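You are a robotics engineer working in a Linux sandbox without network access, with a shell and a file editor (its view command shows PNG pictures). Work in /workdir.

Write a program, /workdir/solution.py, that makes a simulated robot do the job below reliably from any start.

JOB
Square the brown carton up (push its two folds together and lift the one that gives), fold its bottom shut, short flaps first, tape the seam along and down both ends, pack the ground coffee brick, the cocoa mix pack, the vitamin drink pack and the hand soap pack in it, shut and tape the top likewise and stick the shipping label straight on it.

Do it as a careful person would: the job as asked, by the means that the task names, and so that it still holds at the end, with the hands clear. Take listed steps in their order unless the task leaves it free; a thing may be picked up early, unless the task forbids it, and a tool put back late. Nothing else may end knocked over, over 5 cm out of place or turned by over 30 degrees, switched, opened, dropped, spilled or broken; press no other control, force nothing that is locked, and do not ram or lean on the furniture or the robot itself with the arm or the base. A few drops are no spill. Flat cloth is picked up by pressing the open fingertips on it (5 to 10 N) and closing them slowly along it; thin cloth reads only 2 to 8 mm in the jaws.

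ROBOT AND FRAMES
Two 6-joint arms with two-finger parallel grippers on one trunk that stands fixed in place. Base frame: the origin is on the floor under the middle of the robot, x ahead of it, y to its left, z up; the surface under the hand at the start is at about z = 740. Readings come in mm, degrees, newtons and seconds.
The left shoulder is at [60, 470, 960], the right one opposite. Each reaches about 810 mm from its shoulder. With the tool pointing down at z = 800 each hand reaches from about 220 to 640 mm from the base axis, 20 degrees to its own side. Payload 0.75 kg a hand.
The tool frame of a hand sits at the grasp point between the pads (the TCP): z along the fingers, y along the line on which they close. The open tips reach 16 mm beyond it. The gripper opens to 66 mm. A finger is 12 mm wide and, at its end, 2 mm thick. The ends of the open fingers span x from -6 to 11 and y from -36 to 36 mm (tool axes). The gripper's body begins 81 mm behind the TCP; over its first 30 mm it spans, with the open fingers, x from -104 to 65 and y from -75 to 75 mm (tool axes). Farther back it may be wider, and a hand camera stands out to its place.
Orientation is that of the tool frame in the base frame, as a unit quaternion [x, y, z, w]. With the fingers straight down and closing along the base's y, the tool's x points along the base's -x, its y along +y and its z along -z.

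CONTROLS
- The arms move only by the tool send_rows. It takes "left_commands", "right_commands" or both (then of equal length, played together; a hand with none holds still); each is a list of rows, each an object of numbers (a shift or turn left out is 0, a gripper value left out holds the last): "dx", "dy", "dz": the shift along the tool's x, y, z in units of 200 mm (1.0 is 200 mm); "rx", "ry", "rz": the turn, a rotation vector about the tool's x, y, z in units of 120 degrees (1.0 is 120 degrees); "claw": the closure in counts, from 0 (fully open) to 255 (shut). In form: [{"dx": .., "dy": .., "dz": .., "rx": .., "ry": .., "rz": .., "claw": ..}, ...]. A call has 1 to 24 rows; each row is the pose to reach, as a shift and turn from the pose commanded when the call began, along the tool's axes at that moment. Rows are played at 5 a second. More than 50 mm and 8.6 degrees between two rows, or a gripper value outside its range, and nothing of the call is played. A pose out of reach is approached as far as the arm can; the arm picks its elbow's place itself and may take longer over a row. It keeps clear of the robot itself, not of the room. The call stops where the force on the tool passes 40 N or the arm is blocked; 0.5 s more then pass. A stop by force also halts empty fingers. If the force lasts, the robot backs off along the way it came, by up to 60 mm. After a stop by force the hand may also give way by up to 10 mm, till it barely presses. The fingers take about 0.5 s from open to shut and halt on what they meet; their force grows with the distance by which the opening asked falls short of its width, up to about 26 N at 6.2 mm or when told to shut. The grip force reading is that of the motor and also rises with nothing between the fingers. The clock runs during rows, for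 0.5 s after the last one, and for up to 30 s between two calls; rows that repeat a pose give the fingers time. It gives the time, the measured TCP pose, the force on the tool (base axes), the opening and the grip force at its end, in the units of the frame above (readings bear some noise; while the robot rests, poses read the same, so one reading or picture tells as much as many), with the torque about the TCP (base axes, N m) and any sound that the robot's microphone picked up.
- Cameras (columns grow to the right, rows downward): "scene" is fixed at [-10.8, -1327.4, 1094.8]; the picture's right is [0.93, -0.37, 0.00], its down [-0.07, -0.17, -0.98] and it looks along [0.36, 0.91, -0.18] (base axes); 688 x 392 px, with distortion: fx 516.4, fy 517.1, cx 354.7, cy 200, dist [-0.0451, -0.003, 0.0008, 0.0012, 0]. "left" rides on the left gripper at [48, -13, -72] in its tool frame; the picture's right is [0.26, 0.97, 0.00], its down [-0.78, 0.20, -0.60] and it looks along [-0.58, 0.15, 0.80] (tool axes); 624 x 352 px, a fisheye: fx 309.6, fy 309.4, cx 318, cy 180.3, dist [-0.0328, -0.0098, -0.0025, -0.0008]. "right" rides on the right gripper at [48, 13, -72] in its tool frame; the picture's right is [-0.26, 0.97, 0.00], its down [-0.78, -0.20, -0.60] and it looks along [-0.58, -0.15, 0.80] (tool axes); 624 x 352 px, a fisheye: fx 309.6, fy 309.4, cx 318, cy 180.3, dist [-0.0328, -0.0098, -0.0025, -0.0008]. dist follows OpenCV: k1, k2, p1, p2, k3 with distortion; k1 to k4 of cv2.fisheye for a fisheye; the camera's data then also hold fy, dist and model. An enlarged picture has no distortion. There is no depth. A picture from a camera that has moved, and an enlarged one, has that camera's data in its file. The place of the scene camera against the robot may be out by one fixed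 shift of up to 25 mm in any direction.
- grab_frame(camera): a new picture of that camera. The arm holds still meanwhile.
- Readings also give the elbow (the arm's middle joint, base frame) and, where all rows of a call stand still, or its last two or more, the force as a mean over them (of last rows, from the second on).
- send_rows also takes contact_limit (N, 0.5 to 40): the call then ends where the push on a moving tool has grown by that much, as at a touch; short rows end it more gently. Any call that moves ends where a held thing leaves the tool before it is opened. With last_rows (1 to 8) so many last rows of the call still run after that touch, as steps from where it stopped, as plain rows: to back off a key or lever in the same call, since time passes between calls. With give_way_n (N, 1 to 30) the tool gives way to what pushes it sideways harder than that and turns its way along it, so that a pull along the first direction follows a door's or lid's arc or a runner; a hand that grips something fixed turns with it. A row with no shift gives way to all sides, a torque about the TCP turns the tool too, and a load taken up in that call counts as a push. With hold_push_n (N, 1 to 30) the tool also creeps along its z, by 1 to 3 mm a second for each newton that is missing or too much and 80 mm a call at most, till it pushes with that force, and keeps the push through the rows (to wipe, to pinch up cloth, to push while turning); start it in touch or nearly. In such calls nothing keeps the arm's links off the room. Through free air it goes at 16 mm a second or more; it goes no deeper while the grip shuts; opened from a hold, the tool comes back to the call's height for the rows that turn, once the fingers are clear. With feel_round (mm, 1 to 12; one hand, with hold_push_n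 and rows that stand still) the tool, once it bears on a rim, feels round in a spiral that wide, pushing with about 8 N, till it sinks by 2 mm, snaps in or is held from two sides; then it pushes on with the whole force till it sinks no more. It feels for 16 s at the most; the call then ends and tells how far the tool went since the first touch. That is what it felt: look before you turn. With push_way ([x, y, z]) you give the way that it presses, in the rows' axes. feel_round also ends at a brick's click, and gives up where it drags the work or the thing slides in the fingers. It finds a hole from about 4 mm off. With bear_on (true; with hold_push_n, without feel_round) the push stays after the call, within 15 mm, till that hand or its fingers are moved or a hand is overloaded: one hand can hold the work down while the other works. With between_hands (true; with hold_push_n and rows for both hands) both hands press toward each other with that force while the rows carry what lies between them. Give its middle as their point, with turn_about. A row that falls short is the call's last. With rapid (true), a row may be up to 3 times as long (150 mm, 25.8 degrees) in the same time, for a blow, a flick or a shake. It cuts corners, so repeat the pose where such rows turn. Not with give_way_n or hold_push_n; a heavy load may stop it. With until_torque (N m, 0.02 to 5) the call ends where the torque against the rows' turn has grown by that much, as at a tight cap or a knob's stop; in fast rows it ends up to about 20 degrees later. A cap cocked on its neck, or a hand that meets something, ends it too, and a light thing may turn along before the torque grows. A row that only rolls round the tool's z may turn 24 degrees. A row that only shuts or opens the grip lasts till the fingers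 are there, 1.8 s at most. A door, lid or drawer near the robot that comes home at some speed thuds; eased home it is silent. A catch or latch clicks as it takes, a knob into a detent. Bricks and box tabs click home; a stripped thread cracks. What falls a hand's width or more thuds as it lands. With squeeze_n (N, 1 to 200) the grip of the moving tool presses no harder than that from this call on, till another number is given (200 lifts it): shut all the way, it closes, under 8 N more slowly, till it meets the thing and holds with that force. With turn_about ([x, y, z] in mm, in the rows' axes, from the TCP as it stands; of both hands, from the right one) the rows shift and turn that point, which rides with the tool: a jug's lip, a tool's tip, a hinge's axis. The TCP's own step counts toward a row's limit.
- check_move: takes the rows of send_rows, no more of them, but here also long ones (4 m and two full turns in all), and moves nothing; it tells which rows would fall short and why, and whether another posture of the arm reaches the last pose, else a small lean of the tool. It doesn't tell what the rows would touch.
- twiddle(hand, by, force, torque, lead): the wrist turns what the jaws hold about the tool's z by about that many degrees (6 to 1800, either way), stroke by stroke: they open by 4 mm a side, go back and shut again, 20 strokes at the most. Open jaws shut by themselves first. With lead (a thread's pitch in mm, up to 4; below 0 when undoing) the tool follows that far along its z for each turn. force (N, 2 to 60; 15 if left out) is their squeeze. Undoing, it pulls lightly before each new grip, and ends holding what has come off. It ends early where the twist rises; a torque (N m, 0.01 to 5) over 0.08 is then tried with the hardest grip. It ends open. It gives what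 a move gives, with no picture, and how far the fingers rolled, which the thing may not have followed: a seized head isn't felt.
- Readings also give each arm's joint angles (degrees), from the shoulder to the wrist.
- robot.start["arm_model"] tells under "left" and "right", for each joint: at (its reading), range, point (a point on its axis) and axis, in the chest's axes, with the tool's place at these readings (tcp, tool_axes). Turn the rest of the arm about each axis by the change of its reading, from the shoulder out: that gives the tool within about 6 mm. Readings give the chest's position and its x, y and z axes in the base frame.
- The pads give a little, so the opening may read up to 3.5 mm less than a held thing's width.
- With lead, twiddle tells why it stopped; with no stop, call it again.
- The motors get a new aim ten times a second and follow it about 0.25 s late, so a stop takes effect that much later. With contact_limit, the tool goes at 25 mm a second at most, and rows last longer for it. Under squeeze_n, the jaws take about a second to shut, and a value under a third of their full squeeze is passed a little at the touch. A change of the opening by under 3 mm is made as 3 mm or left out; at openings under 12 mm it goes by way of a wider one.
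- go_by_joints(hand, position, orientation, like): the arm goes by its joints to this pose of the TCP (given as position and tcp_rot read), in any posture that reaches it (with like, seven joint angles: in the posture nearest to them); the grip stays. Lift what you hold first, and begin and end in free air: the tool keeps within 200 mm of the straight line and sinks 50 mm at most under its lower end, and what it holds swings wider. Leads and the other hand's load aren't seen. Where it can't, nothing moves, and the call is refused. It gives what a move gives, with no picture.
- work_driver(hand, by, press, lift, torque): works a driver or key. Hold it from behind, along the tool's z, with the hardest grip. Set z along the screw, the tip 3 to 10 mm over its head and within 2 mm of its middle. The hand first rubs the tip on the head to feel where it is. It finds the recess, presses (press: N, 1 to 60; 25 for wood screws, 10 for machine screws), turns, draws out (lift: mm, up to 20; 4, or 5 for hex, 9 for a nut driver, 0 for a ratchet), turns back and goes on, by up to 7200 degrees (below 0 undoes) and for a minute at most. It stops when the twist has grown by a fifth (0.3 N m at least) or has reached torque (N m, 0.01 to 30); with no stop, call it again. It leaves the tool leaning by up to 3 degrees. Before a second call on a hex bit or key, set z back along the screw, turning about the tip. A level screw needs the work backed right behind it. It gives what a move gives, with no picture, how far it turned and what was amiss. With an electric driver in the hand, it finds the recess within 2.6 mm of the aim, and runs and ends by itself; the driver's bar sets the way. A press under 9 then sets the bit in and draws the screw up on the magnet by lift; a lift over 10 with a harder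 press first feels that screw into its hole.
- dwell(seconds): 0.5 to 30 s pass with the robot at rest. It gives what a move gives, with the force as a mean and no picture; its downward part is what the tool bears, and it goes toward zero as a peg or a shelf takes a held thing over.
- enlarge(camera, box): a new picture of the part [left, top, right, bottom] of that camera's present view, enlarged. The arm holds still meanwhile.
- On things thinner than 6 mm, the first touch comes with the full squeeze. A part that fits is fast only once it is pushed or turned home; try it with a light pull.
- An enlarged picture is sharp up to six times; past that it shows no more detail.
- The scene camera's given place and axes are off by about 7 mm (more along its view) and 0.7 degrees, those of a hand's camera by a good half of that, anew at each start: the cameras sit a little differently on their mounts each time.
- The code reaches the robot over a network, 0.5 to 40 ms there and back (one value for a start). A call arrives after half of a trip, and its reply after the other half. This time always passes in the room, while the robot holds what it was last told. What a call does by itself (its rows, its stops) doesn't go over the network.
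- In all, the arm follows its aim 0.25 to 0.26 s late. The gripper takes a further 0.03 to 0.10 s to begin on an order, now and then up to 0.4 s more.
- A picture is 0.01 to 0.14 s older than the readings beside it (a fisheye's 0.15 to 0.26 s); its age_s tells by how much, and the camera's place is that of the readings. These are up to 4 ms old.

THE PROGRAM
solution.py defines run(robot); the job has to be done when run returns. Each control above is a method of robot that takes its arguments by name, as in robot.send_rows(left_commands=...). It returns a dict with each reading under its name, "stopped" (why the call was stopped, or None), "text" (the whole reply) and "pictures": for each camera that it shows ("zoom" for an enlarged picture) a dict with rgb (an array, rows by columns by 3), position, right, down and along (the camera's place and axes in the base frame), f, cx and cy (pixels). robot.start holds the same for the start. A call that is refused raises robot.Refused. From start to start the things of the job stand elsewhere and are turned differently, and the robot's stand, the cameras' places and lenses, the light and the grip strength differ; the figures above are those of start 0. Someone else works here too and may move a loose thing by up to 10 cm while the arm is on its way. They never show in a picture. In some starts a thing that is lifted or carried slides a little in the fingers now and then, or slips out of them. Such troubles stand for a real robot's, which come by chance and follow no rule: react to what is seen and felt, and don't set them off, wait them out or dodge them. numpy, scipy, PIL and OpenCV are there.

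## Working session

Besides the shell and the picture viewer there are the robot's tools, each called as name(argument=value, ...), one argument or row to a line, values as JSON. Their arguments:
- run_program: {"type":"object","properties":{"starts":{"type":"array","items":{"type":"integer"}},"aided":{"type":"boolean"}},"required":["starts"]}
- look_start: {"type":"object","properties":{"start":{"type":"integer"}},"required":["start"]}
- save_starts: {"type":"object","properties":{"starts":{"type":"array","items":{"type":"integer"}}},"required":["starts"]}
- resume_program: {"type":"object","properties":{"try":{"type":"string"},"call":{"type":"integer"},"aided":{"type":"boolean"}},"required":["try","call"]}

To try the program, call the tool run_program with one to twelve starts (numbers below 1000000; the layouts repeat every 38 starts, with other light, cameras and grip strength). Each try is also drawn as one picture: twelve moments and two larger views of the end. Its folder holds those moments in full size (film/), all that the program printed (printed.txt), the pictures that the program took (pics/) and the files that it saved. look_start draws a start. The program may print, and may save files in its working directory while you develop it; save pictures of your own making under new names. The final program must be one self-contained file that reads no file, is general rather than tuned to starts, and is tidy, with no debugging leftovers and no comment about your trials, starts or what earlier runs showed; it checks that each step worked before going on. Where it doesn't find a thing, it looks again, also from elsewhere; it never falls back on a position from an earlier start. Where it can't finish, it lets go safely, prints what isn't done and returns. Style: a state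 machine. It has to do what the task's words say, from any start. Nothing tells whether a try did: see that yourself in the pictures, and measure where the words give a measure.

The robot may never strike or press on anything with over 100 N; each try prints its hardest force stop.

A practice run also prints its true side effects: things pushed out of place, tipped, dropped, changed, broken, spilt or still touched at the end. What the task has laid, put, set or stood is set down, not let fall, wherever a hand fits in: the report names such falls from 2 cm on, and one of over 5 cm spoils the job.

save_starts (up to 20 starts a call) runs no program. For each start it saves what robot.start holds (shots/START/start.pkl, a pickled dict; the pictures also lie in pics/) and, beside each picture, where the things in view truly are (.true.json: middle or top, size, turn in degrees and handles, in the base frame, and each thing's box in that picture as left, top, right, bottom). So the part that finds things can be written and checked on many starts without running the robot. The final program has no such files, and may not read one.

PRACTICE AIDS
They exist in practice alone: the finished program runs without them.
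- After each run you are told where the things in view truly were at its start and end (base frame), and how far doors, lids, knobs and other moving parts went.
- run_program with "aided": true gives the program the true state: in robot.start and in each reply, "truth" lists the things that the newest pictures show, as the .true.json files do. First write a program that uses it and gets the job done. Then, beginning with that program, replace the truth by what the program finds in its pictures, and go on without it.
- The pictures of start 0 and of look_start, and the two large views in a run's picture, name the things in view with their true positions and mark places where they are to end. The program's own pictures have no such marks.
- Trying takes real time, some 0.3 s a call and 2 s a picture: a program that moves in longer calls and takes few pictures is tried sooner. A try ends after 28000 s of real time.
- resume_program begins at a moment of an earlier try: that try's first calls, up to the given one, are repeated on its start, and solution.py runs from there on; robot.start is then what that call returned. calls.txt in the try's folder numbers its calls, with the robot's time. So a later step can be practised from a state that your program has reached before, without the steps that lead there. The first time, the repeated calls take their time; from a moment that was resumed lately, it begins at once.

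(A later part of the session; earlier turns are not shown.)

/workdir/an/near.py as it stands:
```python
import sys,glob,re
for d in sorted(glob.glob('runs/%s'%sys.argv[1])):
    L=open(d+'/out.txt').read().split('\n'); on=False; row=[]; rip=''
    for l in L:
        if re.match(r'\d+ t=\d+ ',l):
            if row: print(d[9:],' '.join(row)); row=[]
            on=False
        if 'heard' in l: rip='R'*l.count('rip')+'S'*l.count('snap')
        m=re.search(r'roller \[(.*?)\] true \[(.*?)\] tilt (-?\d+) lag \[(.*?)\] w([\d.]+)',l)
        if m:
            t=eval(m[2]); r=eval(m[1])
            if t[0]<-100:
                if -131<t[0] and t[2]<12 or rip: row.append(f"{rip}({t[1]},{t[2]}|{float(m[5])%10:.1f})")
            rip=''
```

```bash
cd /workdir; cat src/c_rig.py
```

```text
# ---------------------------------------------------------------------------------------------
# The arms
# ---------------------------------------------------------------------------------------------

STIFFNESS = vec(2.8, 4.5, 4.3, 0.9, 1.45, 0.25)     # N m for a degree
FRICTION = vec(0.17, 0.38, 0.29, 0.12, 0.22, 0.17)  # degrees by which a joint trails its command
LOADED_FRICTION = vec(0, 1.68, 0.69, 0, 0, 0)       # and how much more for each metre of the wrist's lever
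SAG = np.array([[0, 1.21, 0, 0, 0, 0],              # degrees for each metre of the lever of elbow, wrist and TCP
                [0, 1.43, 1.23, 0, 0, 0],
                [0, 1.08, 0, 2.6, 1.35, 0]])
ROW_LENGTH, ROW_TURN, ROW_JOINT_TURN, ROWS_PER_CALL = 49.0, 8.5, 10.0, 24
SWEEP = vec(8, 8, 6, 3, 4, 2)                       # about how many mm the hand moves for a degree
ROOM = 24.0                                         # kept between a travelling hand and all else
TRUNK = [box(np.eye(4), (-400, -70), span(1600), (TABLE, 1500))] + \
        [box(pose(shoulder), span(150), span(150), (-150, 70)) for shoulder in SHOULDER.values()]


class Stopped(Trouble):
    """The robot ended a move early."""


def tool_pose(side, q, errors):
    """The true tool pose; errors: six joint offsets, the shoulder's shift, the camera's shift and turn."""
    return shift(forward(side, q + errors[:6]), errors[6:9])


def camera_pose(side, q, errors):
    return tool_pose(side, q, errors) @ nominal_mount(side) @ pose(errors[9:12], turn_matrix(errors[12:15]))


class Arm:
    """What is known of one arm: its readings, its errors and what it was last told."""

    def __init__(self, side, reply):
        self.side = side
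        self.errors = np.zeros(15)
        self.trim = np.zeros(6)     # added to the joint goals so that the arm comes to rest on them
        self.drift = np.zeros(6)    # the way each joint last turned, -1 to 1
        self.forces = []            # (force, point of the tool) that the arm is to exert
        self.held = None            # what it carries
        self.opening = OPEN
        self.card = (0.22, 0.32)    # the carton's colour in this hand's camera
        self.read(reply)
        self.rest_here()

    def read(self, reply):
        side = self.side
        self.reported = pose(reply[side + "_position"], Rotation.from_quat(reply[side + "_tcp_rot"]).as_matrix())
        q = np.delete(np.array(reply[side + "_joint angles"], float), 2)
        J = np.radians(jacobian(side, q)[:3])
        miss = self.reported[:3, 3] - forward(side, q)[:3, 3]
        self.q = q + np.clip(J.T @ np.linalg.solve(J @ J.T + np.eye(3), miss), -0.1, 0.1)
        self.force = np.array(reply.get(side + "_mean force", reply[side + "_wrist_force"]), float)
        self.width = reply[side + "_grip_width"]

    def rest_here(self):
        """Takes the present pose for the commanded one, as the robot does after a stop."""
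        self.commanded = self.reported
        self.goal_q = self.q.copy()
        self.aimed_q = self.goal_q + self.trim

    def tool(self, q=None):
        return tool_pose(self.side, self.q if q is None else q, self.errors)

    def goal(self):
        return self.tool(self.goal_q)

    def lag(self):
        return self.tool()[:3, 3] - self.goal()[:3, 3]

    def astray(self):
        return np.abs(self.q - self.goal_q).max() > 45 or np.greater(gap_between(self.tool(), self.goal()), (90, 25)).any()

    def exert(self, force=None, point=(0, 0, 0)):
        self.forces = [] if force is None else [(force, point)]

    def grasps(self, thing):
        return thing.grasp[0] < self.width < thing.grasp[1]

    def postures(self, M):
        return [q - self.errors[:6] for q in inverse(self.side, shift(M, -self.errors[6:9]))]

    def follow(self, poses, q):
        """The joint angles for a row of poses, each as near as can be to those before."""
        track = []
        for M in poses:
            options = [q + wrap(option - q) for option in self.postures(M)]
            if not options:
                raise Trouble(f"the {self.side} arm cannot reach {M[:3, 3].round()}")
            q = min(options, key=lambda option: np.abs(option - q).sum())
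            if joint_margin(q) < 2:
                raise Trouble(f"the {self.side} arm meets a joint's limit at {M[:3, 3].round()}")
            track.append(q)
        return track

    def command(self, q):
        """The pose to command so that the soft joints come to q and exert the wanted forces."""
        aimed = q + self.trim
        self.drift = np.clip(self.drift + (aimed - self.aimed_q) / 0.12, -1, 1)
        self.goal_q, self.aimed_q = q, aimed
        M, joints, axes = links(self.side, q + self.errors[:6])

        def torques(force, place):
            return (np.cross(place - joints, force) * axes).sum(1) / 1000

        levers = np.array([torques(Z, place) for place in (joints[2], joints[3], M[:3, 3])])
        loads = [(held.thing.weight * Z, at(held.in_tool(), held.thing.centre)) for held in [self.held] if held]
        bends = (SAG * levers).sum(0) + sum(torques(force, at(M, point)) / STIFFNESS for force, point in self.forces + loads)
        return forward(self.side, aimed + bends + self.drift * (FRICTION + LOADED_FRICTION * np.abs(levers[1])))

    def posture_for(self, way):
        """The best joint angles to begin a way with, and how awkward the way is; None if it cannot be gone."""
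        poses, options = dense(way), []
        for q in self.postures(way[0]):
            try:
                track = np.array([q] + self.follow(poses, q))
            except Trouble:
                continue
            strains = (15 - min(joint_margin(q) for q in track), np.abs(np.diff(track, axis=0)).max() - 20,
                       max(reach(self.side, M) for M in poses) - 550, 16 - np.abs(track[:, 4]).min())
            options.append((np.abs(q - self.goal_q).sum() / 4 + np.maximum(strains, 0) @ (10, 3, 2, 6), q))
        return min(options, key=lambda option: option[0], default=None)

    def body(self, opening=None):
        """The boxes of the hand and of what it carries, in the tool's frame."""
        carried = [(inv(self.tool()) @ place, half) for place, half in self.held.swept_boxes()] if self.held else []
        return hand_boxes(np.eye(4), self.opening if opening is None else opening) + carried

    def forearm(self, q):
        return links(self.side, q + self.errors[:6])[1][2:4] + self.errors[6:9]

    def own_boxes(self):
        return hand_boxes(self.tool(), self.opening) + [rod(*self.forearm(self.q), 38)]

    def boxes(self):
        return self.own_boxes() + (self.held.boxes() if self.held else [])

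    def route(self, goal, obstacles, opening=None):
        """Postures that lead to the goal with room to spare; only near its ends may a route pass closer."""
        start, points = self.goal_q, skin(self.body(opening) + self.body(), 25)

        def room(q):
            forearm = np.linspace(*self.forearm(q), 8)
            return min(clearance(at(self.tool(q), points), obstacles + TRUNK, 40), clearance(forearm, obstacles, 80) - 40)

        def raised(q, height):
            options = self.postures(shift(self.tool(q), height * Z))
            return min(options, key=lambda option: np.abs(option - q).sum(), default=q - height / 8 * np.eye(6)[1])

        def shortfall(corners, bearable):
            track = np.concatenate([np.linspace(a, b, 2 + int(np.abs(b - a) @ SWEEP / 30))
                                    for a, b in zip(corners, corners[1:])])
            worst = 0
            for q in track[rng.permutation(len(track))]:
                wanted = min([ROOM] + [gap - 3 + np.abs(q - end) @ SWEEP / 8 for end, gap in ends])
                worst = max(worst, wanted - room(q) if joint_margin(q) > 2 else 1e3)
                if worst >= bearable:
                    break
            return worst

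        rng, ends = np.random.default_rng(1), [(q, room(q)) for q in (start, goal)]
        routes = [[]] + [[raised(start, a), raised(goal, b)] for a in (0, 60, 140, 240) for b in (0, 60, 140, 240)]
        for _ in range(60):
            via = start + (goal - start) * rng.random(6) + rng.normal((0, -20, -5, 0, 0, 0), (18, 15, 20, 25, 25, 25))
            routes.append([raised(start, rng.uniform(0, 150)), via, raised(goal, rng.uniform(0, 150))])
        routes.sort(key=lambda vias: (np.abs(np.diff([start] + vias + [goal], axis=0)) @ SWEEP).sum())
        best, least = None, ROOM / 2
        for vias in routes:
            missing = shortfall([start] + vias + [goal], least)
            if missing < least:
                best, least = vias + [goal], missing
            if least == 0:
                break
        if best is None:
            raise Trouble(f"the {self.side} arm has no free way to {self.tool(goal)[:3, 3].round()}")
        return best


def other(side):
    return RIGHT if side == LEFT else LEFT


def listed(poses):
    return poses if isinstance(poses, list) else [poses]


class Rig:
    """Moves the two arms in true base coordinates."""

    def __init__(self, robot):
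        self.robot = robot
        self.arms = {side: Arm(side, robot.start) for side in SIDES}
        self.heard = ""

    def __getitem__(self, side):
        return self.arms[side]

    def call(self, name, **arguments):
        try:
            reply = getattr(self.robot, name)(**arguments)
        except self.robot.Refused as refusal:
            raise Trouble(f"{name} was refused: {refusal}") from refusal
        if "left_position" in reply:
            for arm in self.arms.values():
                arm.read(reply)
        self.heard += " ".join(line for line in reply["text"].split("\n") if line.startswith("heard"))
        return reply

    def wake(self, side):
        """A short move by joints, after which the commanded pose is known."""
        arm = self[side]
        M = shift(arm.reported, 10 * Z)
        arm.trim[:] = 0
        arm.rest_here()
        self.call("go_by_joints", hand=side, position=M[:3, 3].tolist(), like=np.insert(arm.q, 2, 0).tolist(),
                  orientation=Rotation.from_matrix(M[:3, :3]).as_quat().tolist())
        arm.rest_here()
        arm.commanded = M

    def play(self, tracks, openings=None, **options):
        """Plays joint goals, one a row. An opening is one value or a list with one for each row."""
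        count = max(len(track) for track in tracks.values())
        steps = {side: [] for side in tracks}
        last = {side: self[side].commanded for side in tracks}
        row, short = 0, False
        while row < count or short:
            short = False
            for side, track in tracks.items():
                M = self[side].command(track[min(row, len(track) - 1)])
                length, turn = gap_between(last[side], M)
                excess = max(length / ROW_LENGTH, turn / ROW_TURN)
                if excess > 1:
                    M, short = between(last[side], M, [1 / excess])[0], True
                wanted = listed((openings or {}).get(side, [None]))
                steps[side].append((M, wanted[min(row, len(wanted) - 1)]))
                last[side] = M
            row += 1
        for first in range(0, row, ROWS_PER_CALL):
            self.send({side: steps[side][first:first + ROWS_PER_CALL] for side in tracks}, options)
        for side in tracks:
            if self[side].astray():
                self.wake(side)
                raise Stopped(f"the {side} arm is not where it was sent")

    def send(self, steps, options):
        commands = {}
        for side, poses in steps.items():
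            arm, rows = self[side], []
            for M, opening in poses:
                D = inv(arm.commanded) @ M
                row = dict(zip(("dx", "dy", "dz", "rx", "ry", "rz"),
                               np.r_[D[:3, 3] / 200, turn_vector(D[:3, :3]) / 120].tolist()))
                if opening is not None:
                    arm.opening = float(np.clip(opening, SHUT, OPEN))
                    row["claw"] = 255 * (1 - arm.opening / OPEN)
                rows.append(row)
            commands[side + "_commands"] = rows
        reply = self.call("send_rows", **commands, **options)
        for side, poses in steps.items():
            self[side].commanded = poses[-1][0]
            if reply["stopped"]:
                self[side].rest_here()
        if reply["stopped"]:
            raise Stopped(reply["stopped"])

    def move(self, ways, step=30, turn=6.5, openings=None, **options):
        """Straight lines through the poses of each side, by step mm and turn degrees a row at most."""
        ways = {side: listed(way) for side, way in ways.items()}
        tracks = {side: [self[side].goal_q] for side in ways}
        for leg in range(max(len(way) for way in ways.values())):
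            ends = {side: (self[side].tool(tracks[side][-1]), way[min(leg, len(way) - 1)]) for side, way in ways.items()}
            gaps = np.array([gap_between(*pair) for pair in ends.values()])
            count = max(1, math.ceil((gaps / (step, turn)).max() - 1e-3))
            for _ in range(3):
                shares = np.arange(1, count + 1) / count
                legs = {side: self[side].follow(between(*ends[side], shares), tracks[side][-1]) for side in ways}
                fastest = max(np.abs(np.diff([tracks[side][-1]] + legs[side], axis=0)).max() for side in ways)
                if fastest < 1.5 * ROW_JOINT_TURN:
                    break
                count *= 2
            for side in ways:
                tracks[side] += legs[side]
        self.play({side: track[1:] for side, track in tracks.items()}, openings, **options)

    def swing(self, routes, step=36, openings=None):
        """Straight lines in joint space through the postures of each side."""
        fine, rows = {}, {}
        for side, route in routes.items():
            corners = [self[side].goal_q] + list(route)
            fine[side] = np.concatenate([np.linspace(a, b, 25) for a, b in zip(corners, corners[1:])])
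            tools = [self[side].tool(q) for q in fine[side]]
            costs = np.array([gap_between(A, B) for A, B in zip(tools, tools[1:])]) / (step, step / 5)
            joints = np.abs(np.diff(fine[side], axis=0)).max(1) / ROW_JOINT_TURN
            rows[side] = np.r_[0, np.cumsum(np.maximum(costs.max(1), joints) + 1e-9)]
        count = max(1, math.ceil(max(r[-1] for r in rows.values())))
        shares = np.arange(1, count + 1) / count
        self.play({side: list(np.column_stack([np.interp(shares * rows[side][-1], rows[side], joint)
                                               for joint in fine[side].T])) for side in routes}, openings)

    def travel(self, side, q, obstacles, opening=None, step=36):
        route = self[side].route(q, obstacles + self[other(side)].boxes(), opening)
        self.swing({side: route}, step, None if opening is None else {side: opening})

    def stay(self, sides, rows=1, openings=None, **options):
        self.play({side: [self[side].goal_q] * rows for side in sides}, openings, **options)

    def grip(self, side, opening, rows=2, **options):
        self.stay([side], rows, {side: opening}, **options)

    def settle(self, *sides, within=1.8, along=None):
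        """Trims the commands till the tools rest on their goals, or do so along one axis. For free hands."""
        weights = vec(1, 1, 1, 150, 150, 150)
        for _ in range(3 if along is None else 7):
            off = []
            for side in sides:
                arm = self[side]
                now, goal = arm.tool(), arm.goal()
                length, turn = gap_between(now, goal)
                miss = np.r_[-arm.lag(), np.radians(turn_vector(goal[:3, :3] @ now[:3, :3].T))]
                if along is not None:
                    length, turn, miss = abs(miss[:3] @ along), 0, np.r_[along * (miss[:3] @ along), 0, 0, 0]
                if length > within or turn > within / 1.5:
                    J = jacobian(side, arm.goal_q) * weights[:, None]
                    change = np.degrees(np.linalg.solve(J.T @ J + 30**2 * np.eye(6), J.T @ (miss * weights)))
                    arm.trim = np.clip(arm.trim + 0.8 * change, -4, 4)
                    off.append(side)
            if not off:
                return
            self.stay(off)

    def picture(self, side):
        return self.call("grab_frame", camera=side)["pictures"][side]
```

run_program(
  starts=[91,92,93,94,95,114,115,116],
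  aided=true,
)

```text
start 91: the program ran to its end; ended at 1396 s after 804 calls; force stops 0; side effects: none; picture: runs/132_start91/film.png
truly, at the start (base frame, mm): brown carton middle [529.0, -160.0, 742.0], turned -93.0 degrees; ground coffee brick middle [379.0, 73.0, 760.0], turned -82.0 degrees; brown carton inside top [485.0, -157.0, 818.0], turned -93.0 degrees; cocoa mix pack middle [357.0, 206.0, 758.0], turned 74.0 degrees; vitamin drink pack middle [534.0, 32.0, 755.0], turned 45.0 degrees; hand soap pack middle [517.0, 145.0, 755.0], turned -134.0 degrees; shipping label middle [656.0, 88.0, 815.0], turned -113.0 degrees; brown carton left bottom flap middle [446.0, -120.0, 748.0], turned to 0.0 degrees (shut 90.0, open 0.0); brown carton front bottom flap middle [441.0, -155.0, 742.0], turned to 0.0 degrees (shut 90.0, open 0.0); brown carton left wall middle [531.0, -125.0, 748.0], turned to 2.0 degrees (shut 90.0, open 0.0); brown carton back bottom flap middle [433.0, -305.0, 751.0], turned to 0.0 degrees (shut 90.0, open 0.0); label feeder middle [680.0, 77.0, 777.0], turned -113.0 degrees; brown carton back wall middle [521.0, -309.0, 751.0], turned to 178.0 degrees (shut 90.0, open 0.0); brown carton left top flap middle [616.0, -129.0, 748.0], turned to 0.0 degrees (shut 90.0, open 0.0); brown carton front top flap middle [618.0, -165.0, 742.0], turned to 0.0 degrees (shut 90.0, open 0.0)
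truly, at the end (base frame, mm): brown carton middle [405.0, 7.0, 792.0], turned -16.0 degrees; shipping label middle [399.0, -32.0, 845.0], turned -106.0 degrees; red tape gun middle [568.0, -500.0, 769.0], turned 11.0 degrees; brown carton back top flap middle [378.0, -106.0, 843.0], turned to 89.8 degrees (shut 90.0, open 0.0); brown carton back wall middle [367.0, -142.0, 792.0], turned to 92.3 degrees (shut 90.0, open 0.0); brown carton right top flap middle [456.0, -90.0, 839.0], turned to 90.0 degrees (shut 90.0, open 0.0); brown carton right wall middle [493.0, -99.0, 792.0], turned to 87.7 degrees (shut 90.0, open 0.0); brown carton front top flap middle [394.0, -30.0, 843.0], turned to 90.3 degrees (shut 90.0, open 0.0); brown carton left top flap middle [316.0, -46.0, 839.0], turned to 90.0 degrees (shut 90.0, open 0.0)
truly, parts that move: brown carton left bottom flap turns from 90 (shut) to 0 (open) degrees: 0 at the start, 0 to 129.6 on the way, 89.7 at the end; brown carton front bottom flap turns from 90 (shut) to 0 (open) degrees: 0 at the start, -53.7 to 90.3 on the way, 90 at the end; brown carton left wall turns from 90 (shut) to 0 (open) degrees: 2 at the start, 2 to 135 on the way, 87.7 at the end; brown carton back bottom flap turns from 90 (shut) to 0 (open) degrees: 0 at the start, -53.3 to 90.6 on the way, 90 at the end; brown carton back wall turns from 90 (shut) to 0 (open) degrees: 178 at the start, 45 to 178 on the way, 92.3 at the end; brown carton left top flap turns from 90 (shut) to 0 (open) degrees: 0 at the start, 0 to 131.7 on the way, 90 at the end; brown carton front top flap turns from 90 (shut) to 0 (open) degrees: 0 at the start, -58.7 to 90.3 on the way, 90.3 at the end; brown carton back top flap turns from 90 (shut) to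 0 (open) degrees: 0 at the start, -59.4 to 90.6 on the way, 89.8 at the end

start 92: the program ran to its end; ended at 1369 s after 789 calls; force stops 0; side effects: none; picture: runs/132_start92/film.png
truly, at the start (base frame, mm): brown carton middle [382.0, -60.0, 742.0], turned -104.0 degrees; ground coffee brick middle [313.0, 179.0, 760.0], turned -39.0 degrees; brown carton inside top [339.0, -50.0, 818.0], turned -104.0 degrees; cocoa mix pack middle [402.0, 303.0, 758.0], turned 110.0 degrees; vitamin drink pack middle [446.0, 150.0, 755.0], turned -83.0 degrees; hand soap pack middle [546.0, 369.0, 755.0], turned -124.0 degrees; shipping label middle [545.0, 171.0, 815.0], turned -108.0 degrees; brown carton left bottom flap middle [308.0, -6.0, 748.0], turned to 0.0 degrees (shut 90.0, open 0.0); brown carton front bottom flap middle [296.0, -39.0, 742.0], turned to 0.0 degrees (shut 90.0, open 0.0); brown carton left wall middle [390.0, -26.0, 748.0], turned to 2.0 degrees (shut 90.0, open 0.0); brown carton back bottom flap middle [260.0, -184.0, 751.0], turned to 0.0 degrees (shut 90.0, open 0.0); brown carton back wall middle [346.0, -206.0, 751.0], turned to 178.0 degrees (shut 90.0, open 0.0); brown carton left top flap middle [473.0, -47.0, 748.0], turned to 0.0 degrees (shut 90.0, open 0.0); brown carton front top flap middle [468.0, -82.0, 742.0], turned to 0.0 degrees (shut 90.0, open 0.0); brown carton back top flap middle [432.0, -227.0, 751.0], turned to 0.0 degrees (shut 90.0, open 0.0); label feeder middle [569.0, 163.0, 777.0], turned -108.0 degrees
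truly, at the end (base frame, mm): brown carton middle [380.0, -6.0, 792.0], turned -8.0 degrees; shipping label middle [380.0, -44.0, 845.0], turned -98.0 degrees; red tape gun middle [532.0, -420.0, 769.0], turned -8.0 degrees; brown carton back top flap middle [369.0, -121.0, 843.0], turned to 89.8 degrees (shut 90.0, open 0.0); brown carton back wall middle [364.0, -159.0, 792.0], turned to 92.5 degrees (shut 90.0, open 0.0); brown carton right top flap middle [445.0, -94.0, 839.0], turned to 90.0 degrees (shut 90.0, open 0.0); label feeder middle [569.0, 163.0, 777.0], turned -108.0 degrees; brown carton right wall middle [483.0, -98.0, 792.0], turned to 87.5 degrees (shut 90.0, open 0.0); brown carton left top flap middle [299.0, -70.0, 839.0], turned to 90.0 degrees (shut 90.0, open 0.0); brown carton front top flap middle [374.0, -44.0, 843.0], turned to 90.3 degrees (shut 90.0, open 0.0)
truly, parts that move: brown carton left bottom flap turns from 90 (shut) to 0 (open) degrees: 0 at the start, 0 to 132.1 on the way, 89.7 at the end; brown carton front bottom flap turns from 90 (shut) to 0 (open) degrees: 0 at the start, -55.6 to 90.3 on the way, 90 at the end; brown carton left wall turns from 90 (shut) to 0 (open) degrees: 2 at the start, 2 to 135 on the way, 87.5 at the end; brown carton back bottom flap turns from 90 (shut) to 0 (open) degrees: 0 at the start, -55.5 to 90.7 on the way, 90 at the end; brown carton back wall turns from 90 (shut) to 0 (open) degrees: 178 at the start, 45 to 178 on the way, 92.5 at the end; brown carton left top flap turns from 90 (shut) to 0 (open) degrees: 0 at the start, 0 to 129.8 on the way, 90 at the end; brown carton front top flap turns from 90 (shut) to 0 (open) degrees: 0 at the start, -58.2 to 90.3 on the way, 90.3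 at the end; brown carton back top flap turns from 90 (shut) to 0 (open) degrees: 0 at the start, -56.5 to 90.5 on the way, 89.8 at the end

start 93: the program ran to its end; ended at 1414 s after 827 calls; force stops 0; side effects: none; picture: runs/132_start93/film.png
truly, at the start (base frame, mm): brown carton middle [404.0, -144.0, 742.0], turned -105.0 degrees; ground coffee brick middle [481.0, 189.0, 760.0], turned -108.0 degrees; brown carton inside top [361.0, -133.0, 818.0], turned -105.0 degrees; cocoa mix pack middle [291.0, 173.0, 758.0], turned 89.0 degrees; vitamin drink pack middle [412.0, 71.0, 755.0], turned 70.0 degrees; hand soap pack middle [386.0, 225.0, 755.0], turned -101.0 degrees; shipping label middle [611.0, 62.0, 815.0], turned -56.0 degrees; brown carton left bottom flap middle [331.0, -88.0, 748.0], turned to 0.0 degrees (shut 90.0, open 0.0); brown carton front bottom flap middle [318.0, -121.0, 742.0], turned to 0.0 degrees (shut 90.0, open 0.0); brown carton left wall middle [413.0, -110.0, 748.0], turned to 2.0 degrees (shut 90.0, open 0.0); brown carton back bottom flap middle [280.0, -266.0, 751.0], turned to 0.0 degrees (shut 90.0, open 0.0); brown carton left top flap middle [495.0, -132.0, 748.0], turned to 0.0 degrees (shut 90.0, open 0.0); brown carton back wall middle [366.0, -289.0, 751.0], turned to 178.0 degrees (shut 90.0, open 0.0); brown carton front top flap middle [490.0, -167.0, 742.0], turned to 0.0 degrees (shut 90.0, open 0.0); brown carton back top flap middle [452.0, -312.0, 751.0], turned to 0.0 degrees (shut 90.0, open 0.0); label feeder middle [632.0, 77.0, 777.0], turned -56.0 degrees
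truly, at the end (base frame, mm): brown carton middle [377.0, -80.0, 792.0], turned -21.0 degrees; shipping label middle [369.0, -118.0, 845.0], turned -110.0 degrees; brown carton right top flap middle [422.0, -180.0, 839.0], turned to 90.0 degrees (shut 90.0, open 0.0); brown carton back top flap middle [342.0, -190.0, 843.0], turned to 90.0 degrees (shut 90.0, open 0.0); brown carton back wall middle [329.0, -226.0, 792.0], turned to 92.4 degrees (shut 90.0, open 0.0); brown carton right wall middle [458.0, -192.0, 792.0], turned to 87.6 degrees (shut 90.0, open 0.0); red tape gun middle [505.0, -555.0, 769.0], turned 21.0 degrees; brown carton front top flap middle [364.0, -116.0, 843.0], turned to 90.3 degrees (shut 90.0, open 0.0); brown carton left top flap middle [285.0, -126.0, 839.0], turned to 90.0 degrees (shut 90.0, open 0.0); brown carton left wall middle [248.0, -114.0, 792.0], turned to 87.6 degrees (shut 90.0, open 0.0); brown carton front bottom flap middle [364.0, -116.0, 742.0], turned to 90.0 degrees (shut 90.0, open 0.0)
truly, parts that move: brown carton left bottom flap turns from 90 (shut) to 0 (open) degrees: 0 at the start, 0 to 129.4 on the way, 89.7 at the end; brown carton front bottom flap turns from 90 (shut) to 0 (open) degrees: 0 at the start, -66.8 to 90.3 on the way, 90 at the end; brown carton left wall turns from 90 (shut) to 0 (open) degrees: 2 at the start, 2 to 135 on the way, 87.6 at the end; brown carton back bottom flap turns from 90 (shut) to 0 (open) degrees: 0 at the start, -66.6 to 90.7 on the way, 90 at the end; brown carton left top flap turns from 90 (shut) to 0 (open) degrees: 0 at the start, 0 to 131.7 on the way, 90 at the end; brown carton back wall turns from 90 (shut) to 0 (open) degrees: 178 at the start, 45 to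 178 on the way, 92.4 at the end; brown carton front top flap turns from 90 (shut) to 0 (open) degrees: 0 at the start, -69.1 to 90.3 on the way, 90.3 at the end; brown carton back top flap turns from 90 (shut) to 0 (open) degrees: 0 at the start, -68.4 to 90.6 on the way, 90 at the end

start 94: the program ran to its end; ended at 1359 s after 783 calls; force stops 0; side effects: none; picture: runs/132_start94/film.png
truly, at the start (base frame, mm): brown carton middle [420.0, -135.0, 742.0], turned -90.0 degrees; ground coffee brick middle [335.0, 60.0, 760.0], turned 0.0 degrees; brown carton inside top [375.0, -135.0, 818.0], turned -90.0 degrees; cocoa mix pack middle [321.0, 220.0, 758.0], turned 137.0 degrees; vitamin drink pack middle [428.0, 107.0, 755.0], turned -84.0 degrees; hand soap pack middle [451.0, 198.0, 755.0], turned 174.0 degrees; shipping label middle [545.0, 100.0, 815.0], turned -90.0 degrees; brown carton left bottom flap middle [335.0, -100.0, 748.0], turned to 0.0 degrees (shut 90.0, open 0.0); brown carton front bottom flap middle [331.0, -135.0, 742.0], turned to 0.0 degrees (shut 90.0, open 0.0); brown carton left wall middle [420.0, -100.0, 748.0], turned to 2.0 degrees (shut 90.0, open 0.0); brown carton back bottom flap middle [331.0, -285.0, 751.0], turned to 0.0 degrees (shut 90.0, open 0.0); brown carton back wall middle [420.0, -285.0, 751.0], turned to 178.0 degrees (shut 90.0, open 0.0); brown carton left top flap middle [505.0, -100.0, 748.0], turned to 0.0 degrees (shut 90.0, open 0.0); brown carton front top flap middle [509.0, -135.0, 742.0], turned to 0.0 degrees (shut 90.0, open 0.0); brown carton right bottom flap middle [335.0, -320.0, 744.0], turned to -0.0 degrees (shut 90.0, open 0.0); brown carton right wall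 middle [420.0, -320.0, 744.0], turned to 2.0 degrees (shut 90.0, open 0.0)
truly, at the end (base frame, mm): brown carton middle [391.0, -3.0, 792.0], turned -17.0 degrees; shipping label middle [387.0, -41.0, 845.0], turned -107.0 degrees; red tape gun middle [436.0, -525.0, 769.0], turned 10.0 degrees; brown carton back top flap middle [363.0, -116.0, 843.0], turned to 90.0 degrees (shut 90.0, open 0.0); brown carton right top flap middle [442.0, -100.0, 839.0], turned to 90.0 degrees (shut 90.0, open 0.0); brown carton back wall middle [352.0, -152.0, 792.0], turned to 92.4 degrees (shut 90.0, open 0.0); brown carton right wall middle [479.0, -110.0, 792.0], turned to 87.6 degrees (shut 90.0, open 0.0); brown carton front top flap middle [380.0, -40.0, 843.0], turned to 90.3 degrees (shut 90.0, open 0.0); brown carton left top flap middle [301.0, -55.0, 839.0], turned to 90.0 degrees (shut 90.0, open 0.0); brown carton back bottom flap middle [363.0, -116.0, 742.0], turned to 90.0 degrees (shut 90.0, open 0.0); label feeder middle [571.0, 100.0, 777.0], turned -90.0 degrees
truly, parts that move: brown carton left bottom flap turns from 90 (shut) to 0 (open) degrees: 0 at the start, 0 to 132.3 on the way, 89.7 at the end; brown carton front bottom flap turns from 90 (shut) to 0 (open) degrees: 0 at the start, -67.1 to 90.3 on the way, 90 at the end; brown carton left wall turns from 90 (shut) to 0 (open) degrees: 2 at the start, 2 to 135 on the way, 87.6 at the end; brown carton back bottom flap turns from 90 (shut) to 0 (open) degrees: 0 at the start, -66.9 to 90.8 on the way, 90 at the end; brown carton back wall turns from 90 (shut) to 0 (open) degrees: 178 at the start, 45 to 178 on the way, 92.4 at the end; brown carton left top flap turns from 90 (shut) to 0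 (open) degrees: 0 at the start, 0 to 131.7 on the way, 90 at the end; brown carton front top flap turns from 90 (shut) to 0 (open) degrees: 0 at the start, -67.1 to 90.3 on the way, 90.3 at the end; brown carton right bottom flap turns from 90 (shut) to 0 (open) degrees: -0 at the start, -0 to 138.6 on the way, 89.7 at the end

start 95: the program ran to its end; ended at 1523 s after 879 calls; force stops 0; side effects: none; picture: runs/132_start95/film.png
truly, at the start (base frame, mm): ground coffee brick middle [341.0, 121.0, 760.0], turned 0.0 degrees; brown carton inside top [425.0, -85.0, 818.0], turned -90.0 degrees; cocoa mix pack middle [356.0, 246.0, 758.0], turned -80.0 degrees; vitamin drink pack middle [490.0, 235.0, 755.0], turned 71.0 degrees; hand soap pack middle [603.0, 275.0, 755.0], turned -60.0 degrees; shipping label middle [595.0, 150.0, 815.0], turned -90.0 degrees; brown carton left bottom flap middle [385.0, -50.0, 748.0], turned to 0.0 degrees (shut 90.0, open 0.0); brown carton front bottom flap middle [381.0, -85.0, 742.0], turned to 0.0 degrees (shut 90.0, open 0.0); brown carton back bottom flap middle [381.0, -235.0, 751.0], turned to 0.0 degrees (shut 90.0, open 0.0); brown carton left wall middle [470.0, -50.0, 748.0], turned to 2.0 degrees (shut 90.0, open 0.0); brown carton right bottom flap middle [385.0, -270.0, 744.0], turned to -0.0 degrees (shut 90.0, open 0.0); brown carton back wall middle [470.0, -235.0, 751.0], turned to 178.0 degrees (shut 90.0, open 0.0); label feeder middle [621.0, 150.0, 777.0], turned -90.0 degrees; brown carton right wall middle [470.0, -270.0, 744.0], turned to 2.0 degrees (shut 90.0, open 0.0); brown carton left top flap middle [555.0, -50.0, 748.0], turned to 0.0 degrees (shut 90.0, open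 0.0); brown carton front top flap middle [559.0, -85.0, 742.0], turned to 0.0 degrees (shut 90.0, open 0.0)
truly, at the end (base frame, mm): brown carton middle [411.0, 12.0, 792.0], turned -15.0 degrees; brown carton inside top [391.0, -62.0, 748.0], turned -15.0 degrees; shipping label middle [406.0, -26.0, 845.0], turned -105.0 degrees; red tape gun middle [485.0, -475.0, 769.0], turned 10.0 degrees; brown carton back top flap middle [386.0, -101.0, 843.0], turned to 89.9 degrees (shut 90.0, open 0.0); brown carton back wall middle [376.0, -138.0, 792.0], turned to 92.3 degrees (shut 90.0, open 0.0); brown carton right top flap middle [464.0, -84.0, 839.0], turned to 90.0 degrees (shut 90.0, open 0.0); brown carton right wall middle [501.0, -93.0, 792.0], turned to 87.7 degrees (shut 90.0, open 0.0); brown carton left top flap middle [323.0, -42.0, 839.0], turned to 90.0 degrees (shut 90.0, open 0.0); brown carton front top flap middle [401.0, -25.0, 843.0], turned to 90.3 degrees (shut 90.0, open 0.0); label feeder middle [621.0, 150.0, 777.0], turned -90.0 degrees; brown carton back bottom flap middle [386.0, -101.0, 742.0], turned to 90.0 degrees (shut 90.0, open 0.0)
truly, parts that move: brown carton left bottom flap turns from 90 (shut) to 0 (open) degrees: 0 at the start, 0 to 135.1 on the way, 89.7 at the end; brown carton front bottom flap turns from 90 (shut) to 0 (open) degrees: 0 at the start, -55 to 90.3 on the way, 90 at the end; brown carton back bottom flap turns from 90 (shut) to 0 (open) degrees: 0 at the start, -54.2 to 90.7 on the way, 90 at the end; brown carton left wall turns from 90 (shut) to 0 (open) degrees: 2 at the start, 2 to 135 on the way, 87.7 at the end; brown carton right bottom flap turns from 90 (shut) to 0 (open) degrees: -0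 at the start, -0 to 133.2 on the way, 89.7 at the end; brown carton back wall turns from 90 (shut) to 0 (open) degrees: 178 at the start, 45 to 178 on the way, 92.3 at the end; brown carton right wall turns from 90 (shut) to 0 (open) degrees: 2 at the start, 2 to 135 on the way, 87.7 at the end; brown carton left top flap turns from 90 (shut) to 0 (open) degrees: 0 at the start, 0 to 128.5 on the way, 90 at the end

start 114: the program ran to its end; ended at 1413 s after 822 calls; force stops 0; side effects: none; picture: runs/132_start114/film.png
truly, at the start (base frame, mm): brown carton middle [420.0, -235.0, 742.0], turned -90.0 degrees; ground coffee brick middle [357.0, -82.0, 760.0], turned -180.0 degrees; brown carton inside top [375.0, -235.0, 818.0], turned -90.0 degrees; cocoa mix pack middle [340.0, 152.0, 758.0], turned -61.0 degrees; vitamin drink pack middle [445.0, -30.0, 755.0], turned -90.0 degrees; hand soap pack middle [308.0, 38.0, 755.0], turned -145.0 degrees; shipping label middle [545.0, 0.0, 815.0], turned -90.0 degrees; brown carton back wall middle [420.0, -385.0, 751.0], turned to 178.0 degrees (shut 90.0, open 0.0); brown carton right wall middle [420.0, -420.0, 744.0], turned to 2.0 degrees (shut 90.0, open 0.0); brown carton back top flap middle [509.0, -385.0, 751.0], turned to 0.0 degrees (shut 90.0, open 0.0); brown carton right top flap middle [505.0, -420.0, 744.0], turned to -0.0 degrees (shut 90.0, open 0.0); brown carton back bottom flap middle [331.0, -385.0, 751.0], turned to 0.0 degrees (shut 90.0, open 0.0); brown carton right bottom flap middle [335.0, -420.0, 744.0], turned to -0.0 degrees (shut 90.0, open 0.0); red tape gun middle [439.0, -626.0, 769.0], turned 10.0 degrees; brown carton front top flap middle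 [509.0, -235.0, 742.0], turned to 0.0 degrees (shut 90.0, open 0.0); brown carton left wall middle [420.0, -200.0, 748.0], turned to 2.0 degrees (shut 90.0, open 0.0)
truly, at the end (base frame, mm): brown carton middle [406.0, -81.0, 792.0], turned -17.0 degrees; shipping label middle [402.0, -119.0, 845.0], turned -107.0 degrees; brown carton back top flap middle [378.0, -194.0, 843.0], turned to 89.9 degrees (shut 90.0, open 0.0); brown carton right top flap middle [456.0, -179.0, 839.0], turned to 90.0 degrees (shut 90.0, open 0.0); brown carton back wall middle [367.0, -230.0, 792.0], turned to 92.5 degrees (shut 90.0, open 0.0); brown carton right wall middle [493.0, -189.0, 792.0], turned to 87.5 degrees (shut 90.0, open 0.0); brown carton front top flap middle [394.0, -118.0, 843.0], turned to 90.3 degrees (shut 90.0, open 0.0); brown carton left top flap middle [316.0, -133.0, 839.0], turned to 90.0 degrees (shut 90.0, open 0.0); red tape gun middle [438.0, -626.0, 769.0], turned 7.0 degrees; brown carton back bottom flap middle [378.0, -194.0, 742.0], turned to 90.0 degrees (shut 90.0, open 0.0); brown carton left wall middle [279.0, -123.0, 792.0], turned to 87.5 degrees (shut 90.0, open 0.0); brown carton front bottom flap middle [394.0, -118.0, 742.0], turned to 90.0 degrees (shut 90.0, open 0.0)
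truly, parts that move: brown carton back wall turns from 90 (shut) to 0 (open) degrees: 178 at the start, 45 to 178 on the way, 92.5 at the end; brown carton right wall turns from 90 (shut) to 0 (open) degrees: 2 at the start, 2 to 135 on the way, 87.5 at the end; brown carton back top flap turns from 90 (shut) to 0 (open) degrees: 0 at the start, -63.9 to 90.3 on the way, 89.9 at the end; brown carton right top flap turns from 90 (shut) to 0 (open) degrees: -0 at the start, -0 to 128.2 on the way, 90 at the end; brown carton back bottom flap turns from 90 (shut) to 0 (open) degrees: 0 at the start, -66.4 to 90.7 on the way, 90 at the end; brown carton right bottom flap turns from 90 (shut) to 0 (open) degrees: -0 at the start, -0 to 129.2 on the way, 89.7 at the end; brown carton front top flap turns from 90 (shut) to 0 (open) degrees: 0 at the start, -63.4 to 90.3 on the way, 90.3 at the end; brown carton left wall turns from 90 (shut) to 0 (open) degrees: 2 at the start, 2 to 135 on the way, 87.5 at the end

start 115: the program ran to its end; ended at 1907 s after 1094 calls; force stops 0; side effects: none; picture: runs/132_start115/film.png
truly, at the start (base frame, mm): ground coffee brick middle [384.0, 50.0, 760.0], turned -168.0 degrees; brown carton inside top [331.0, -153.0, 818.0], turned -96.0 degrees; cocoa mix pack middle [295.0, 154.0, 758.0], turned 106.0 degrees; vitamin drink pack middle [415.0, 155.0, 755.0], turned 139.0 degrees; hand soap pack middle [520.0, 242.0, 755.0], turned 55.0 degrees; shipping label middle [534.0, 83.0, 815.0], turned -103.0 degrees; brown carton left bottom flap middle [295.0, -114.0, 748.0], turned to 0.0 degrees (shut 90.0, open 0.0); brown carton left wall middle [379.0, -123.0, 748.0], turned to 2.0 degrees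 (shut 90.0, open 0.0); brown carton front bottom flap middle [287.0, -148.0, 742.0], turned to 0.0 degrees (shut 90.0, open 0.0); brown carton left top flap middle [464.0, -132.0, 748.0], turned to 0.0 degrees (shut 90.0, open 0.0); brown carton front top flap middle [464.0, -167.0, 742.0], turned to 0.0 degrees (shut 90.0, open 0.0); brown carton back bottom flap middle [272.0, -298.0, 751.0], turned to 0.0 degrees (shut 90.0, open 0.0); brown carton back wall middle [360.0, -307.0, 751.0], turned to 178.0 degrees (shut 90.0, open 0.0); brown carton back top flap middle [448.0, -316.0, 751.0], turned to 0.0 degrees (shut 90.0, open 0.0); label feeder middle [560.0, 78.0, 777.0], turned -103.0 degrees
truly, at the end (base frame, mm): brown carton middle [381.0, 3.0, 792.0], turned -17.0 degrees; shipping label middle [378.0, -32.0, 845.0], turned -107.0 degrees; red tape gun middle [516.0, -565.0, 769.0], turned -1.0 degrees; brown carton back top flap middle [354.0, -109.0, 843.0], turned to 89.9 degrees (shut 90.0, open 0.0); brown carton right top flap middle [432.0, -94.0, 839.0], turned to 90.0 degrees (shut 90.0, open 0.0); brown carton back wall middle [343.0, -146.0, 792.0], turned to 92.4 degrees (shut 90.0, open 0.0); brown carton right wall middle [469.0, -103.0, 792.0], turned to 87.6 degrees (shut 90.0, open 0.0); brown carton front top flap middle [370.0, -33.0, 843.0], turned to 90.3 degrees (shut 90.0, open 0.0); brown carton left top flap middle [292.0, -49.0, 839.0], turned to 90.0 degrees (shut 90.0, open 0.0); brown carton back bottom flap middle [354.0, -109.0, 742.0], turned to 90.0 degrees (shut 90.0, open 0.0)
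truly, parts that move: brown carton left bottom flap turns from 90 (shut) to 0 (open) degrees: 0 at the start, 0 to 131.5 on the way, 89.7 at the end; brown carton left wall turns from 90 (shut) to 0 (open) degrees: 2 at the start, 2 to 135 on the way, 87.6 at the end; brown carton front bottom flap turns from 90 (shut) to 0 (open) degrees: 0 at the start, -67.5 to 90.3 on the way, 90 at the end; brown carton left top flap turns from 90 (shut) to 0 (open) degrees: 0 at the start, 0 to 131.9 on the way, 90 at the end; brown carton front top flap turns from 90 (shut) to 0 (open) degrees: 0 at the start, -67.3 to 90.3 on the way, 90.3 at the end; brown carton back bottom flap turns from 90 (shut) to 0 (open) degrees: 0 at the start, -67.3 to 90.8 on the way, 90 at the end; brown carton back wall turns from 90 (shut) to 0 (open) degrees: 178 at the start, 45 to 178 on the way, 92.4 at the end; brown carton back top flap turns from 90 (shut) to 0 (open) degrees: 0 at the start, -68.1 to 90.5 on the way, 89.9 at the end

start 116: the program ran to its end; ended at 1550 s after 901 calls; force stops 0; side effects: none; picture: runs/132_start116/film.png
truly, at the start (base frame, mm): brown carton middle [406.0, -326.0, 742.0], turned -102.0 degrees; ground coffee brick middle [336.0, -91.0, 760.0], turned 156.0 degrees; brown carton inside top [363.0, -316.0, 818.0], turned -102.0 degrees; cocoa mix pack middle [331.0, 96.0, 758.0], turned -79.0 degrees; vitamin drink pack middle [446.0, -118.0, 755.0], turned -96.0 degrees; hand soap pack middle [454.0, 99.0, 755.0], turned -102.0 degrees; shipping label middle [537.0, -42.0, 815.0], turned -95.0 degrees; brown carton left bottom flap middle [331.0, -273.0, 748.0], turned to 0.0 degrees (shut 90.0, open 0.0);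 brown carton front bottom flap middle [320.0, -307.0, 742.0], turned to 0.0 degrees (shut 90.0, open 0.0); brown carton left wall middle [414.0, -291.0, 748.0], turned to 2.0 degrees (shut 90.0, open 0.0); brown carton back bottom flap middle [288.0, -453.0, 751.0], turned to 0.0 degrees (shut 90.0, open 0.0); brown carton back wall middle [375.0, -472.0, 751.0], turned to 178.0 degrees (shut 90.0, open 0.0); brown carton left top flap middle [497.0, -309.0, 748.0], turned to 0.0 degrees (shut 90.0, open 0.0); brown carton front top flap middle [493.0, -345.0, 742.0], turned to 0.0 degrees (shut 90.0, open 0.0); brown carton back top flap middle [461.0, -491.0, 751.0], turned to 0.0 degrees (shut 90.0, open 0.0)
truly, at the end (base frame, mm): brown carton middle [384.0, -119.0, 792.0], turned -23.0 degrees; shipping label middle [375.0, -156.0, 845.0], turned -112.0 degrees; brown carton right top flap middle [424.0, -221.0, 839.0], turned to 90.0 degrees (shut 90.0, open 0.0); brown carton back top flap middle [344.0, -228.0, 843.0], turned to 89.9 degrees (shut 90.0, open 0.0); brown carton back wall middle [330.0, -263.0, 792.0], turned to 92.3 degrees (shut 90.0, open 0.0); brown carton right wall middle [460.0, -234.0, 792.0], turned to 87.7 degrees (shut 90.0, open 0.0); brown carton front top flap middle [369.0, -154.0, 843.0], turned to 90.3 degrees (shut 90.0, open 0.0); brown carton left top flap middle [289.0, -161.0, 839.0], turned to 90.0 degrees (shut 90.0, open 0.0); carton leaflet middle [697.0, -427.0, 873.0], turned -86.0 degrees; brown carton left wall middle [253.0, -148.0, 792.0], turned to 87.7 degrees (shut 90.0, open 0.0); brown carton front bottom flap middle [369.0, -154.0, 742.0], turned to 90.0 degrees (shut 90.0, open 0.0); red tape gun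 middle [386.0, -715.0, 769.0], turned -8.0 degrees
truly, parts that move: brown carton left bottom flap turns from 90 (shut) to 0 (open) degrees: 0 at the start, 0 to 133.6 on the way, 89.7 at the end; brown carton front bottom flap turns from 90 (shut) to 0 (open) degrees: 0 at the start, -66.9 to 90.3 on the way, 90 at the end; brown carton left wall turns from 90 (shut) to 0 (open) degrees: 2 at the start, 2 to 135 on the way, 87.7 at the end; brown carton back bottom flap turns from 90 (shut) to 0 (open) degrees: 0 at the start, -67.4 to 90.6 on the way, 90 at the end; brown carton back wall turns from 90 (shut) to 0 (open) degrees: 178 at the start, 45 to 178 on the way, 92.3 at the end; brown carton left top flap turns from 90 (shut) to 0 (open) degrees: 0 at the start, 0 to 128 on the way, 90 at the end; brown carton front top flap turns from 90 (shut) to 0 (open) degrees: 0 at the start, -63.4 to 90.3 on the way, 90.3 at the end; brown carton back top flap turns from 90 (shut) to 0 (open) degrees: 0 at the start, -63.7 to 90.3 on the way, 89.9 at the end
```

```bash
cd /workdir; python3 an/sum.py 132 | cut -c1-220; python3 an/near.py '132_*' | cut -c1-200
```

```text
== 132_start114 calls 799 t 1377 make_room7 slide_car2 square_up1 fold_shor6 tape_seam2 turn_over1 fetch_pac4 clear_way2
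  [76 t=132 MAKE_ROOM]
  82 see ground BAD 0/73 by [0,0,0] err[-2,-85,1]
  [799 t=1377 PRESS_LABEL]
  The job is done.
== 132_start115 calls 1071 t 1872 make_room4 slide_car3 square_up1 fold_shor6 tape_seam5 turn_over1 fetch_pac4 clear_way1
  [331 t=588 CHECK_TAPE]
  The tape has a gap at the seam
  [441 t=773 CHECK_TAPE]
  The tape has a gap at the seam
  [547 t=955 CHECK_TAPE]
  The tape has a gap at the seam
  [1071 t=1872 PRESS_LABEL]
  Not done: taping the bottom
== 132_start116 calls 878 t 1515 make_room9 recover3 slide_car3 square_up1 fold_shor6 tape_seam2 turn_over1 fetch_pac4 clear_way3
  [59 t=114 MAKE_ROOM]
  ! 70 stopped in row 6 (left hand): the held thing left the tool; the commanded pose is now the measured one
  MAKE_ROOM: stopped in row 6 (left hand): the held thing left the tool; the commanded pose is now the measured one
  [98 t=171 MAKE_ROOM]
  ! 109 stopped in row 6 (left hand): the held thing left the tool; the commanded pose is now the measured one
  MAKE_ROOM: stopped in row 6 (left hand): the held thing left the tool; the commanded pose is now the measured one
  [151 t=266 MAKE_ROOM]
  ! 162 stopped in row 6 (left hand): the held thing left the tool; the commanded pose is now the measured one
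  MAKE_ROOM: stopped in row 6 (left hand): the held thing left the tool; the commanded pose is now the measured one
  [878 t=1515 PRESS_LABEL]
  The job is done.
== 132_start91 calls 781 t 1361 make_room6 slide_car3 square_up1 fold_shor6 tape_seam2 turn_over1 fetch_pac4 clear_way1
  [746 t=1301 CLEAR_WAY]
  756 see label  BAD 24/58 by [-3,0,2] err[0,4,0]
  [781 t=1361 PRESS_LABEL]
  The job is done.
== 132_start92 calls 766 t 1335 make_room4 slide_car3 square_up1 fold_shor6 tape_seam2 turn_over1 fetch_pac5 clear_way1
  [522 t=909 FETCH_PACK]
  525 see hand s BAD 18/52 by [-1,0,0] err[0,2,0]
  [766 t=1335 PRESS_LABEL]
  The job is done.
== 132_start93 calls 804 t 1378 make_room5 slide_car4 square_up1 fold_shor6 tape_seam2 turn_over1 fetch_pac4 clear_way3
  [804 t=1378 PRESS_LABEL]
  The job is done.
== 132_start94 calls 760 t 1325 make_room4 slide_car2 square_up1 fold_shor6 tape_seam2 turn_over1 fetch_pac6 clear_way2
  [447 t=796 FETCH_PACK]
  450 see vitami BAD 0/57 by [0,0,0] err[-43,66,3]
  [760 t=1325 PRESS_LABEL]
  The job is done.
== 132_start95 calls 856 t 1488 make_room4 slide_car4 square_up1 fold_shor6 tape_seam3 turn_over1 fetch_pac4 recover1 clear_way1
  [326 t=565 PUT_GUN_BACK]
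  slide 13 -8
  [639 t=1129 TAPE_SEAM]
  TAPE_SEAM: the gun's roller is not to be seen
  [856 t=1488 PRESS_LABEL]
  The job is done.
start114 RRRR(-1,9|1.8) R(-4,-9|2.4) R(-4,-21|3.0) R(-4,-58|3.0) R(-3,-19|3.4) RR(-4,-59|3.4) S(-1,-53|3.4)
start114 RRRR(2,8|1.8) R(3,-6|2.2) R(3,-17|3.2) RR(2,-53|3.4) RS(-2,-13|3.4) RRSS(-2,-56|3.4) S(6,70|3.4)
start115 RRRR(4,12|1.7) (0,11|1.7) R(-3,-9|2.8) R(3,-17|3.1) R(2,-54|3.1) RR(4,-13|3.1) RR(1,-56|3.1) S(6,-52|3.4)
start115 RRR(4,12|1.7) R(1,-15|2.4) R(1,-22|3.4) R(-3,-60|3.4) RR(-2,-19|3.4) R(-5,-60|3.4) S(-1,-53|3.4)
start115 RRRR(1,12|1.7) R(-3,-11|2.4) R(1,-20|3.1) R(-2,-58|3.1) RR(2,-18|3.1) R(-2,-58|3.1) S(2,-52|3.1)
start115 RRRR(-3,12|1.7) (-3,8|1.7) R(-5,-11|2.4) R(-7,-19|3.1) RR(-7,-55|3.1) RR(-9,-14|3.1) RR(-9,-57|3.1) S(-6,-52|3.1)
start115 RR(7,11|1.7) R(3,-11|2.4) R(6,-21|2.8) RRS(6,-56|2.8) RRS(7,-17|3.1) RRS(7,-57|3.1) S(8,-54|3.1)
start116 RRR(-5,7|1.8) R(-4,-10|2.1) R(-5,-19|2.7) R(-3,-56|2.7) RR(-4,-16|3.0) R(-4,-58|3.0) S(-2,-52|3.0)
start116 R(2,10|1.8) R(10,-10|2.1) R(7,-20|3.0) R(9,-56|3.0) RS(6,-17|3.2) (7,-59|3.2) S(12,66|3.0)
start91 RRR(1,9|2.0) R(3,-8|2.2) R(6,-19|2.9) R(3,-55|3.1) R(0,-16|3.1) R(0,-55|3.1) S(2,69|3.1)
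start91 R(2,9|2.0) R(4,-2|2.0) R(5,-16|2.7) RRRS(3,-53|2.7) RRS(5,-14|2.9) RRS(3,-53|2.9) S(5,-53|2.9)
start92 RRRR(4,12|1.8) (0,2|1.8) R(3,-11|2.4) RR(5,-18|3.0) R(4,-58|3.0) RR(4,-16|3.0) R(3,-58|3.0) S(5,-50|3.0)
start92 RR(5,7|1.8) R(4,-1|2.1) R(5,-16|3.0) RRS(4,-53|3.0) RRS(3,-14|3.0) RRRS(3,-54|3.0) S(8,-52|3.0)
start93 RRRR(3,12|1.8) R(3,-14|2.4) R(4,-24|3.4) R(6,-60|3.4) R(7,-20|3.4) R(4,-60|3.4) S(8,-52|3.4)
start93 RRRR(-1,5|1.8) R(1,-13|2.1) R(6,-20|3.1) RRS(5,-57|3.1) (5,-20|3.4) RRRSS(6,-53|3.4) S(6,-55|3.4)
start94 RRR(0,9|2.0) (-4,-12|2.6) R(-3,-23|3.5) (-5,-62|3.5) R(-6,-20|4.4) R(-11,-60|4.4) S(15,71|2.3)
start94 RRRR(1,12|2.0) (-4,-16|2.6) R(1,-15|2.6) R(3,-21|3.5) RRS(3,-60|3.5) RRS(4,-19|3.5) RRS(4,-59|3.5) S(6,-54|3.2)
start95 RRRR(4,12|1.8) (3,7|1.8) R(1,-11|2.7) R(-1,-24|3.2) R(-2,-60|3.2) R(-3,-21|3.6) R(-3,-63|3.6) S(0,-55|3.6)
start95 RRRR(3,11|1.8) (1,10|1.8) R(2,-12|2.3) R(6,-24|3.0) RRS(5,-61|3.0) RS(7,-23|3.2) RRS(7,-62|3.2) S(6,-56|3.2)
```

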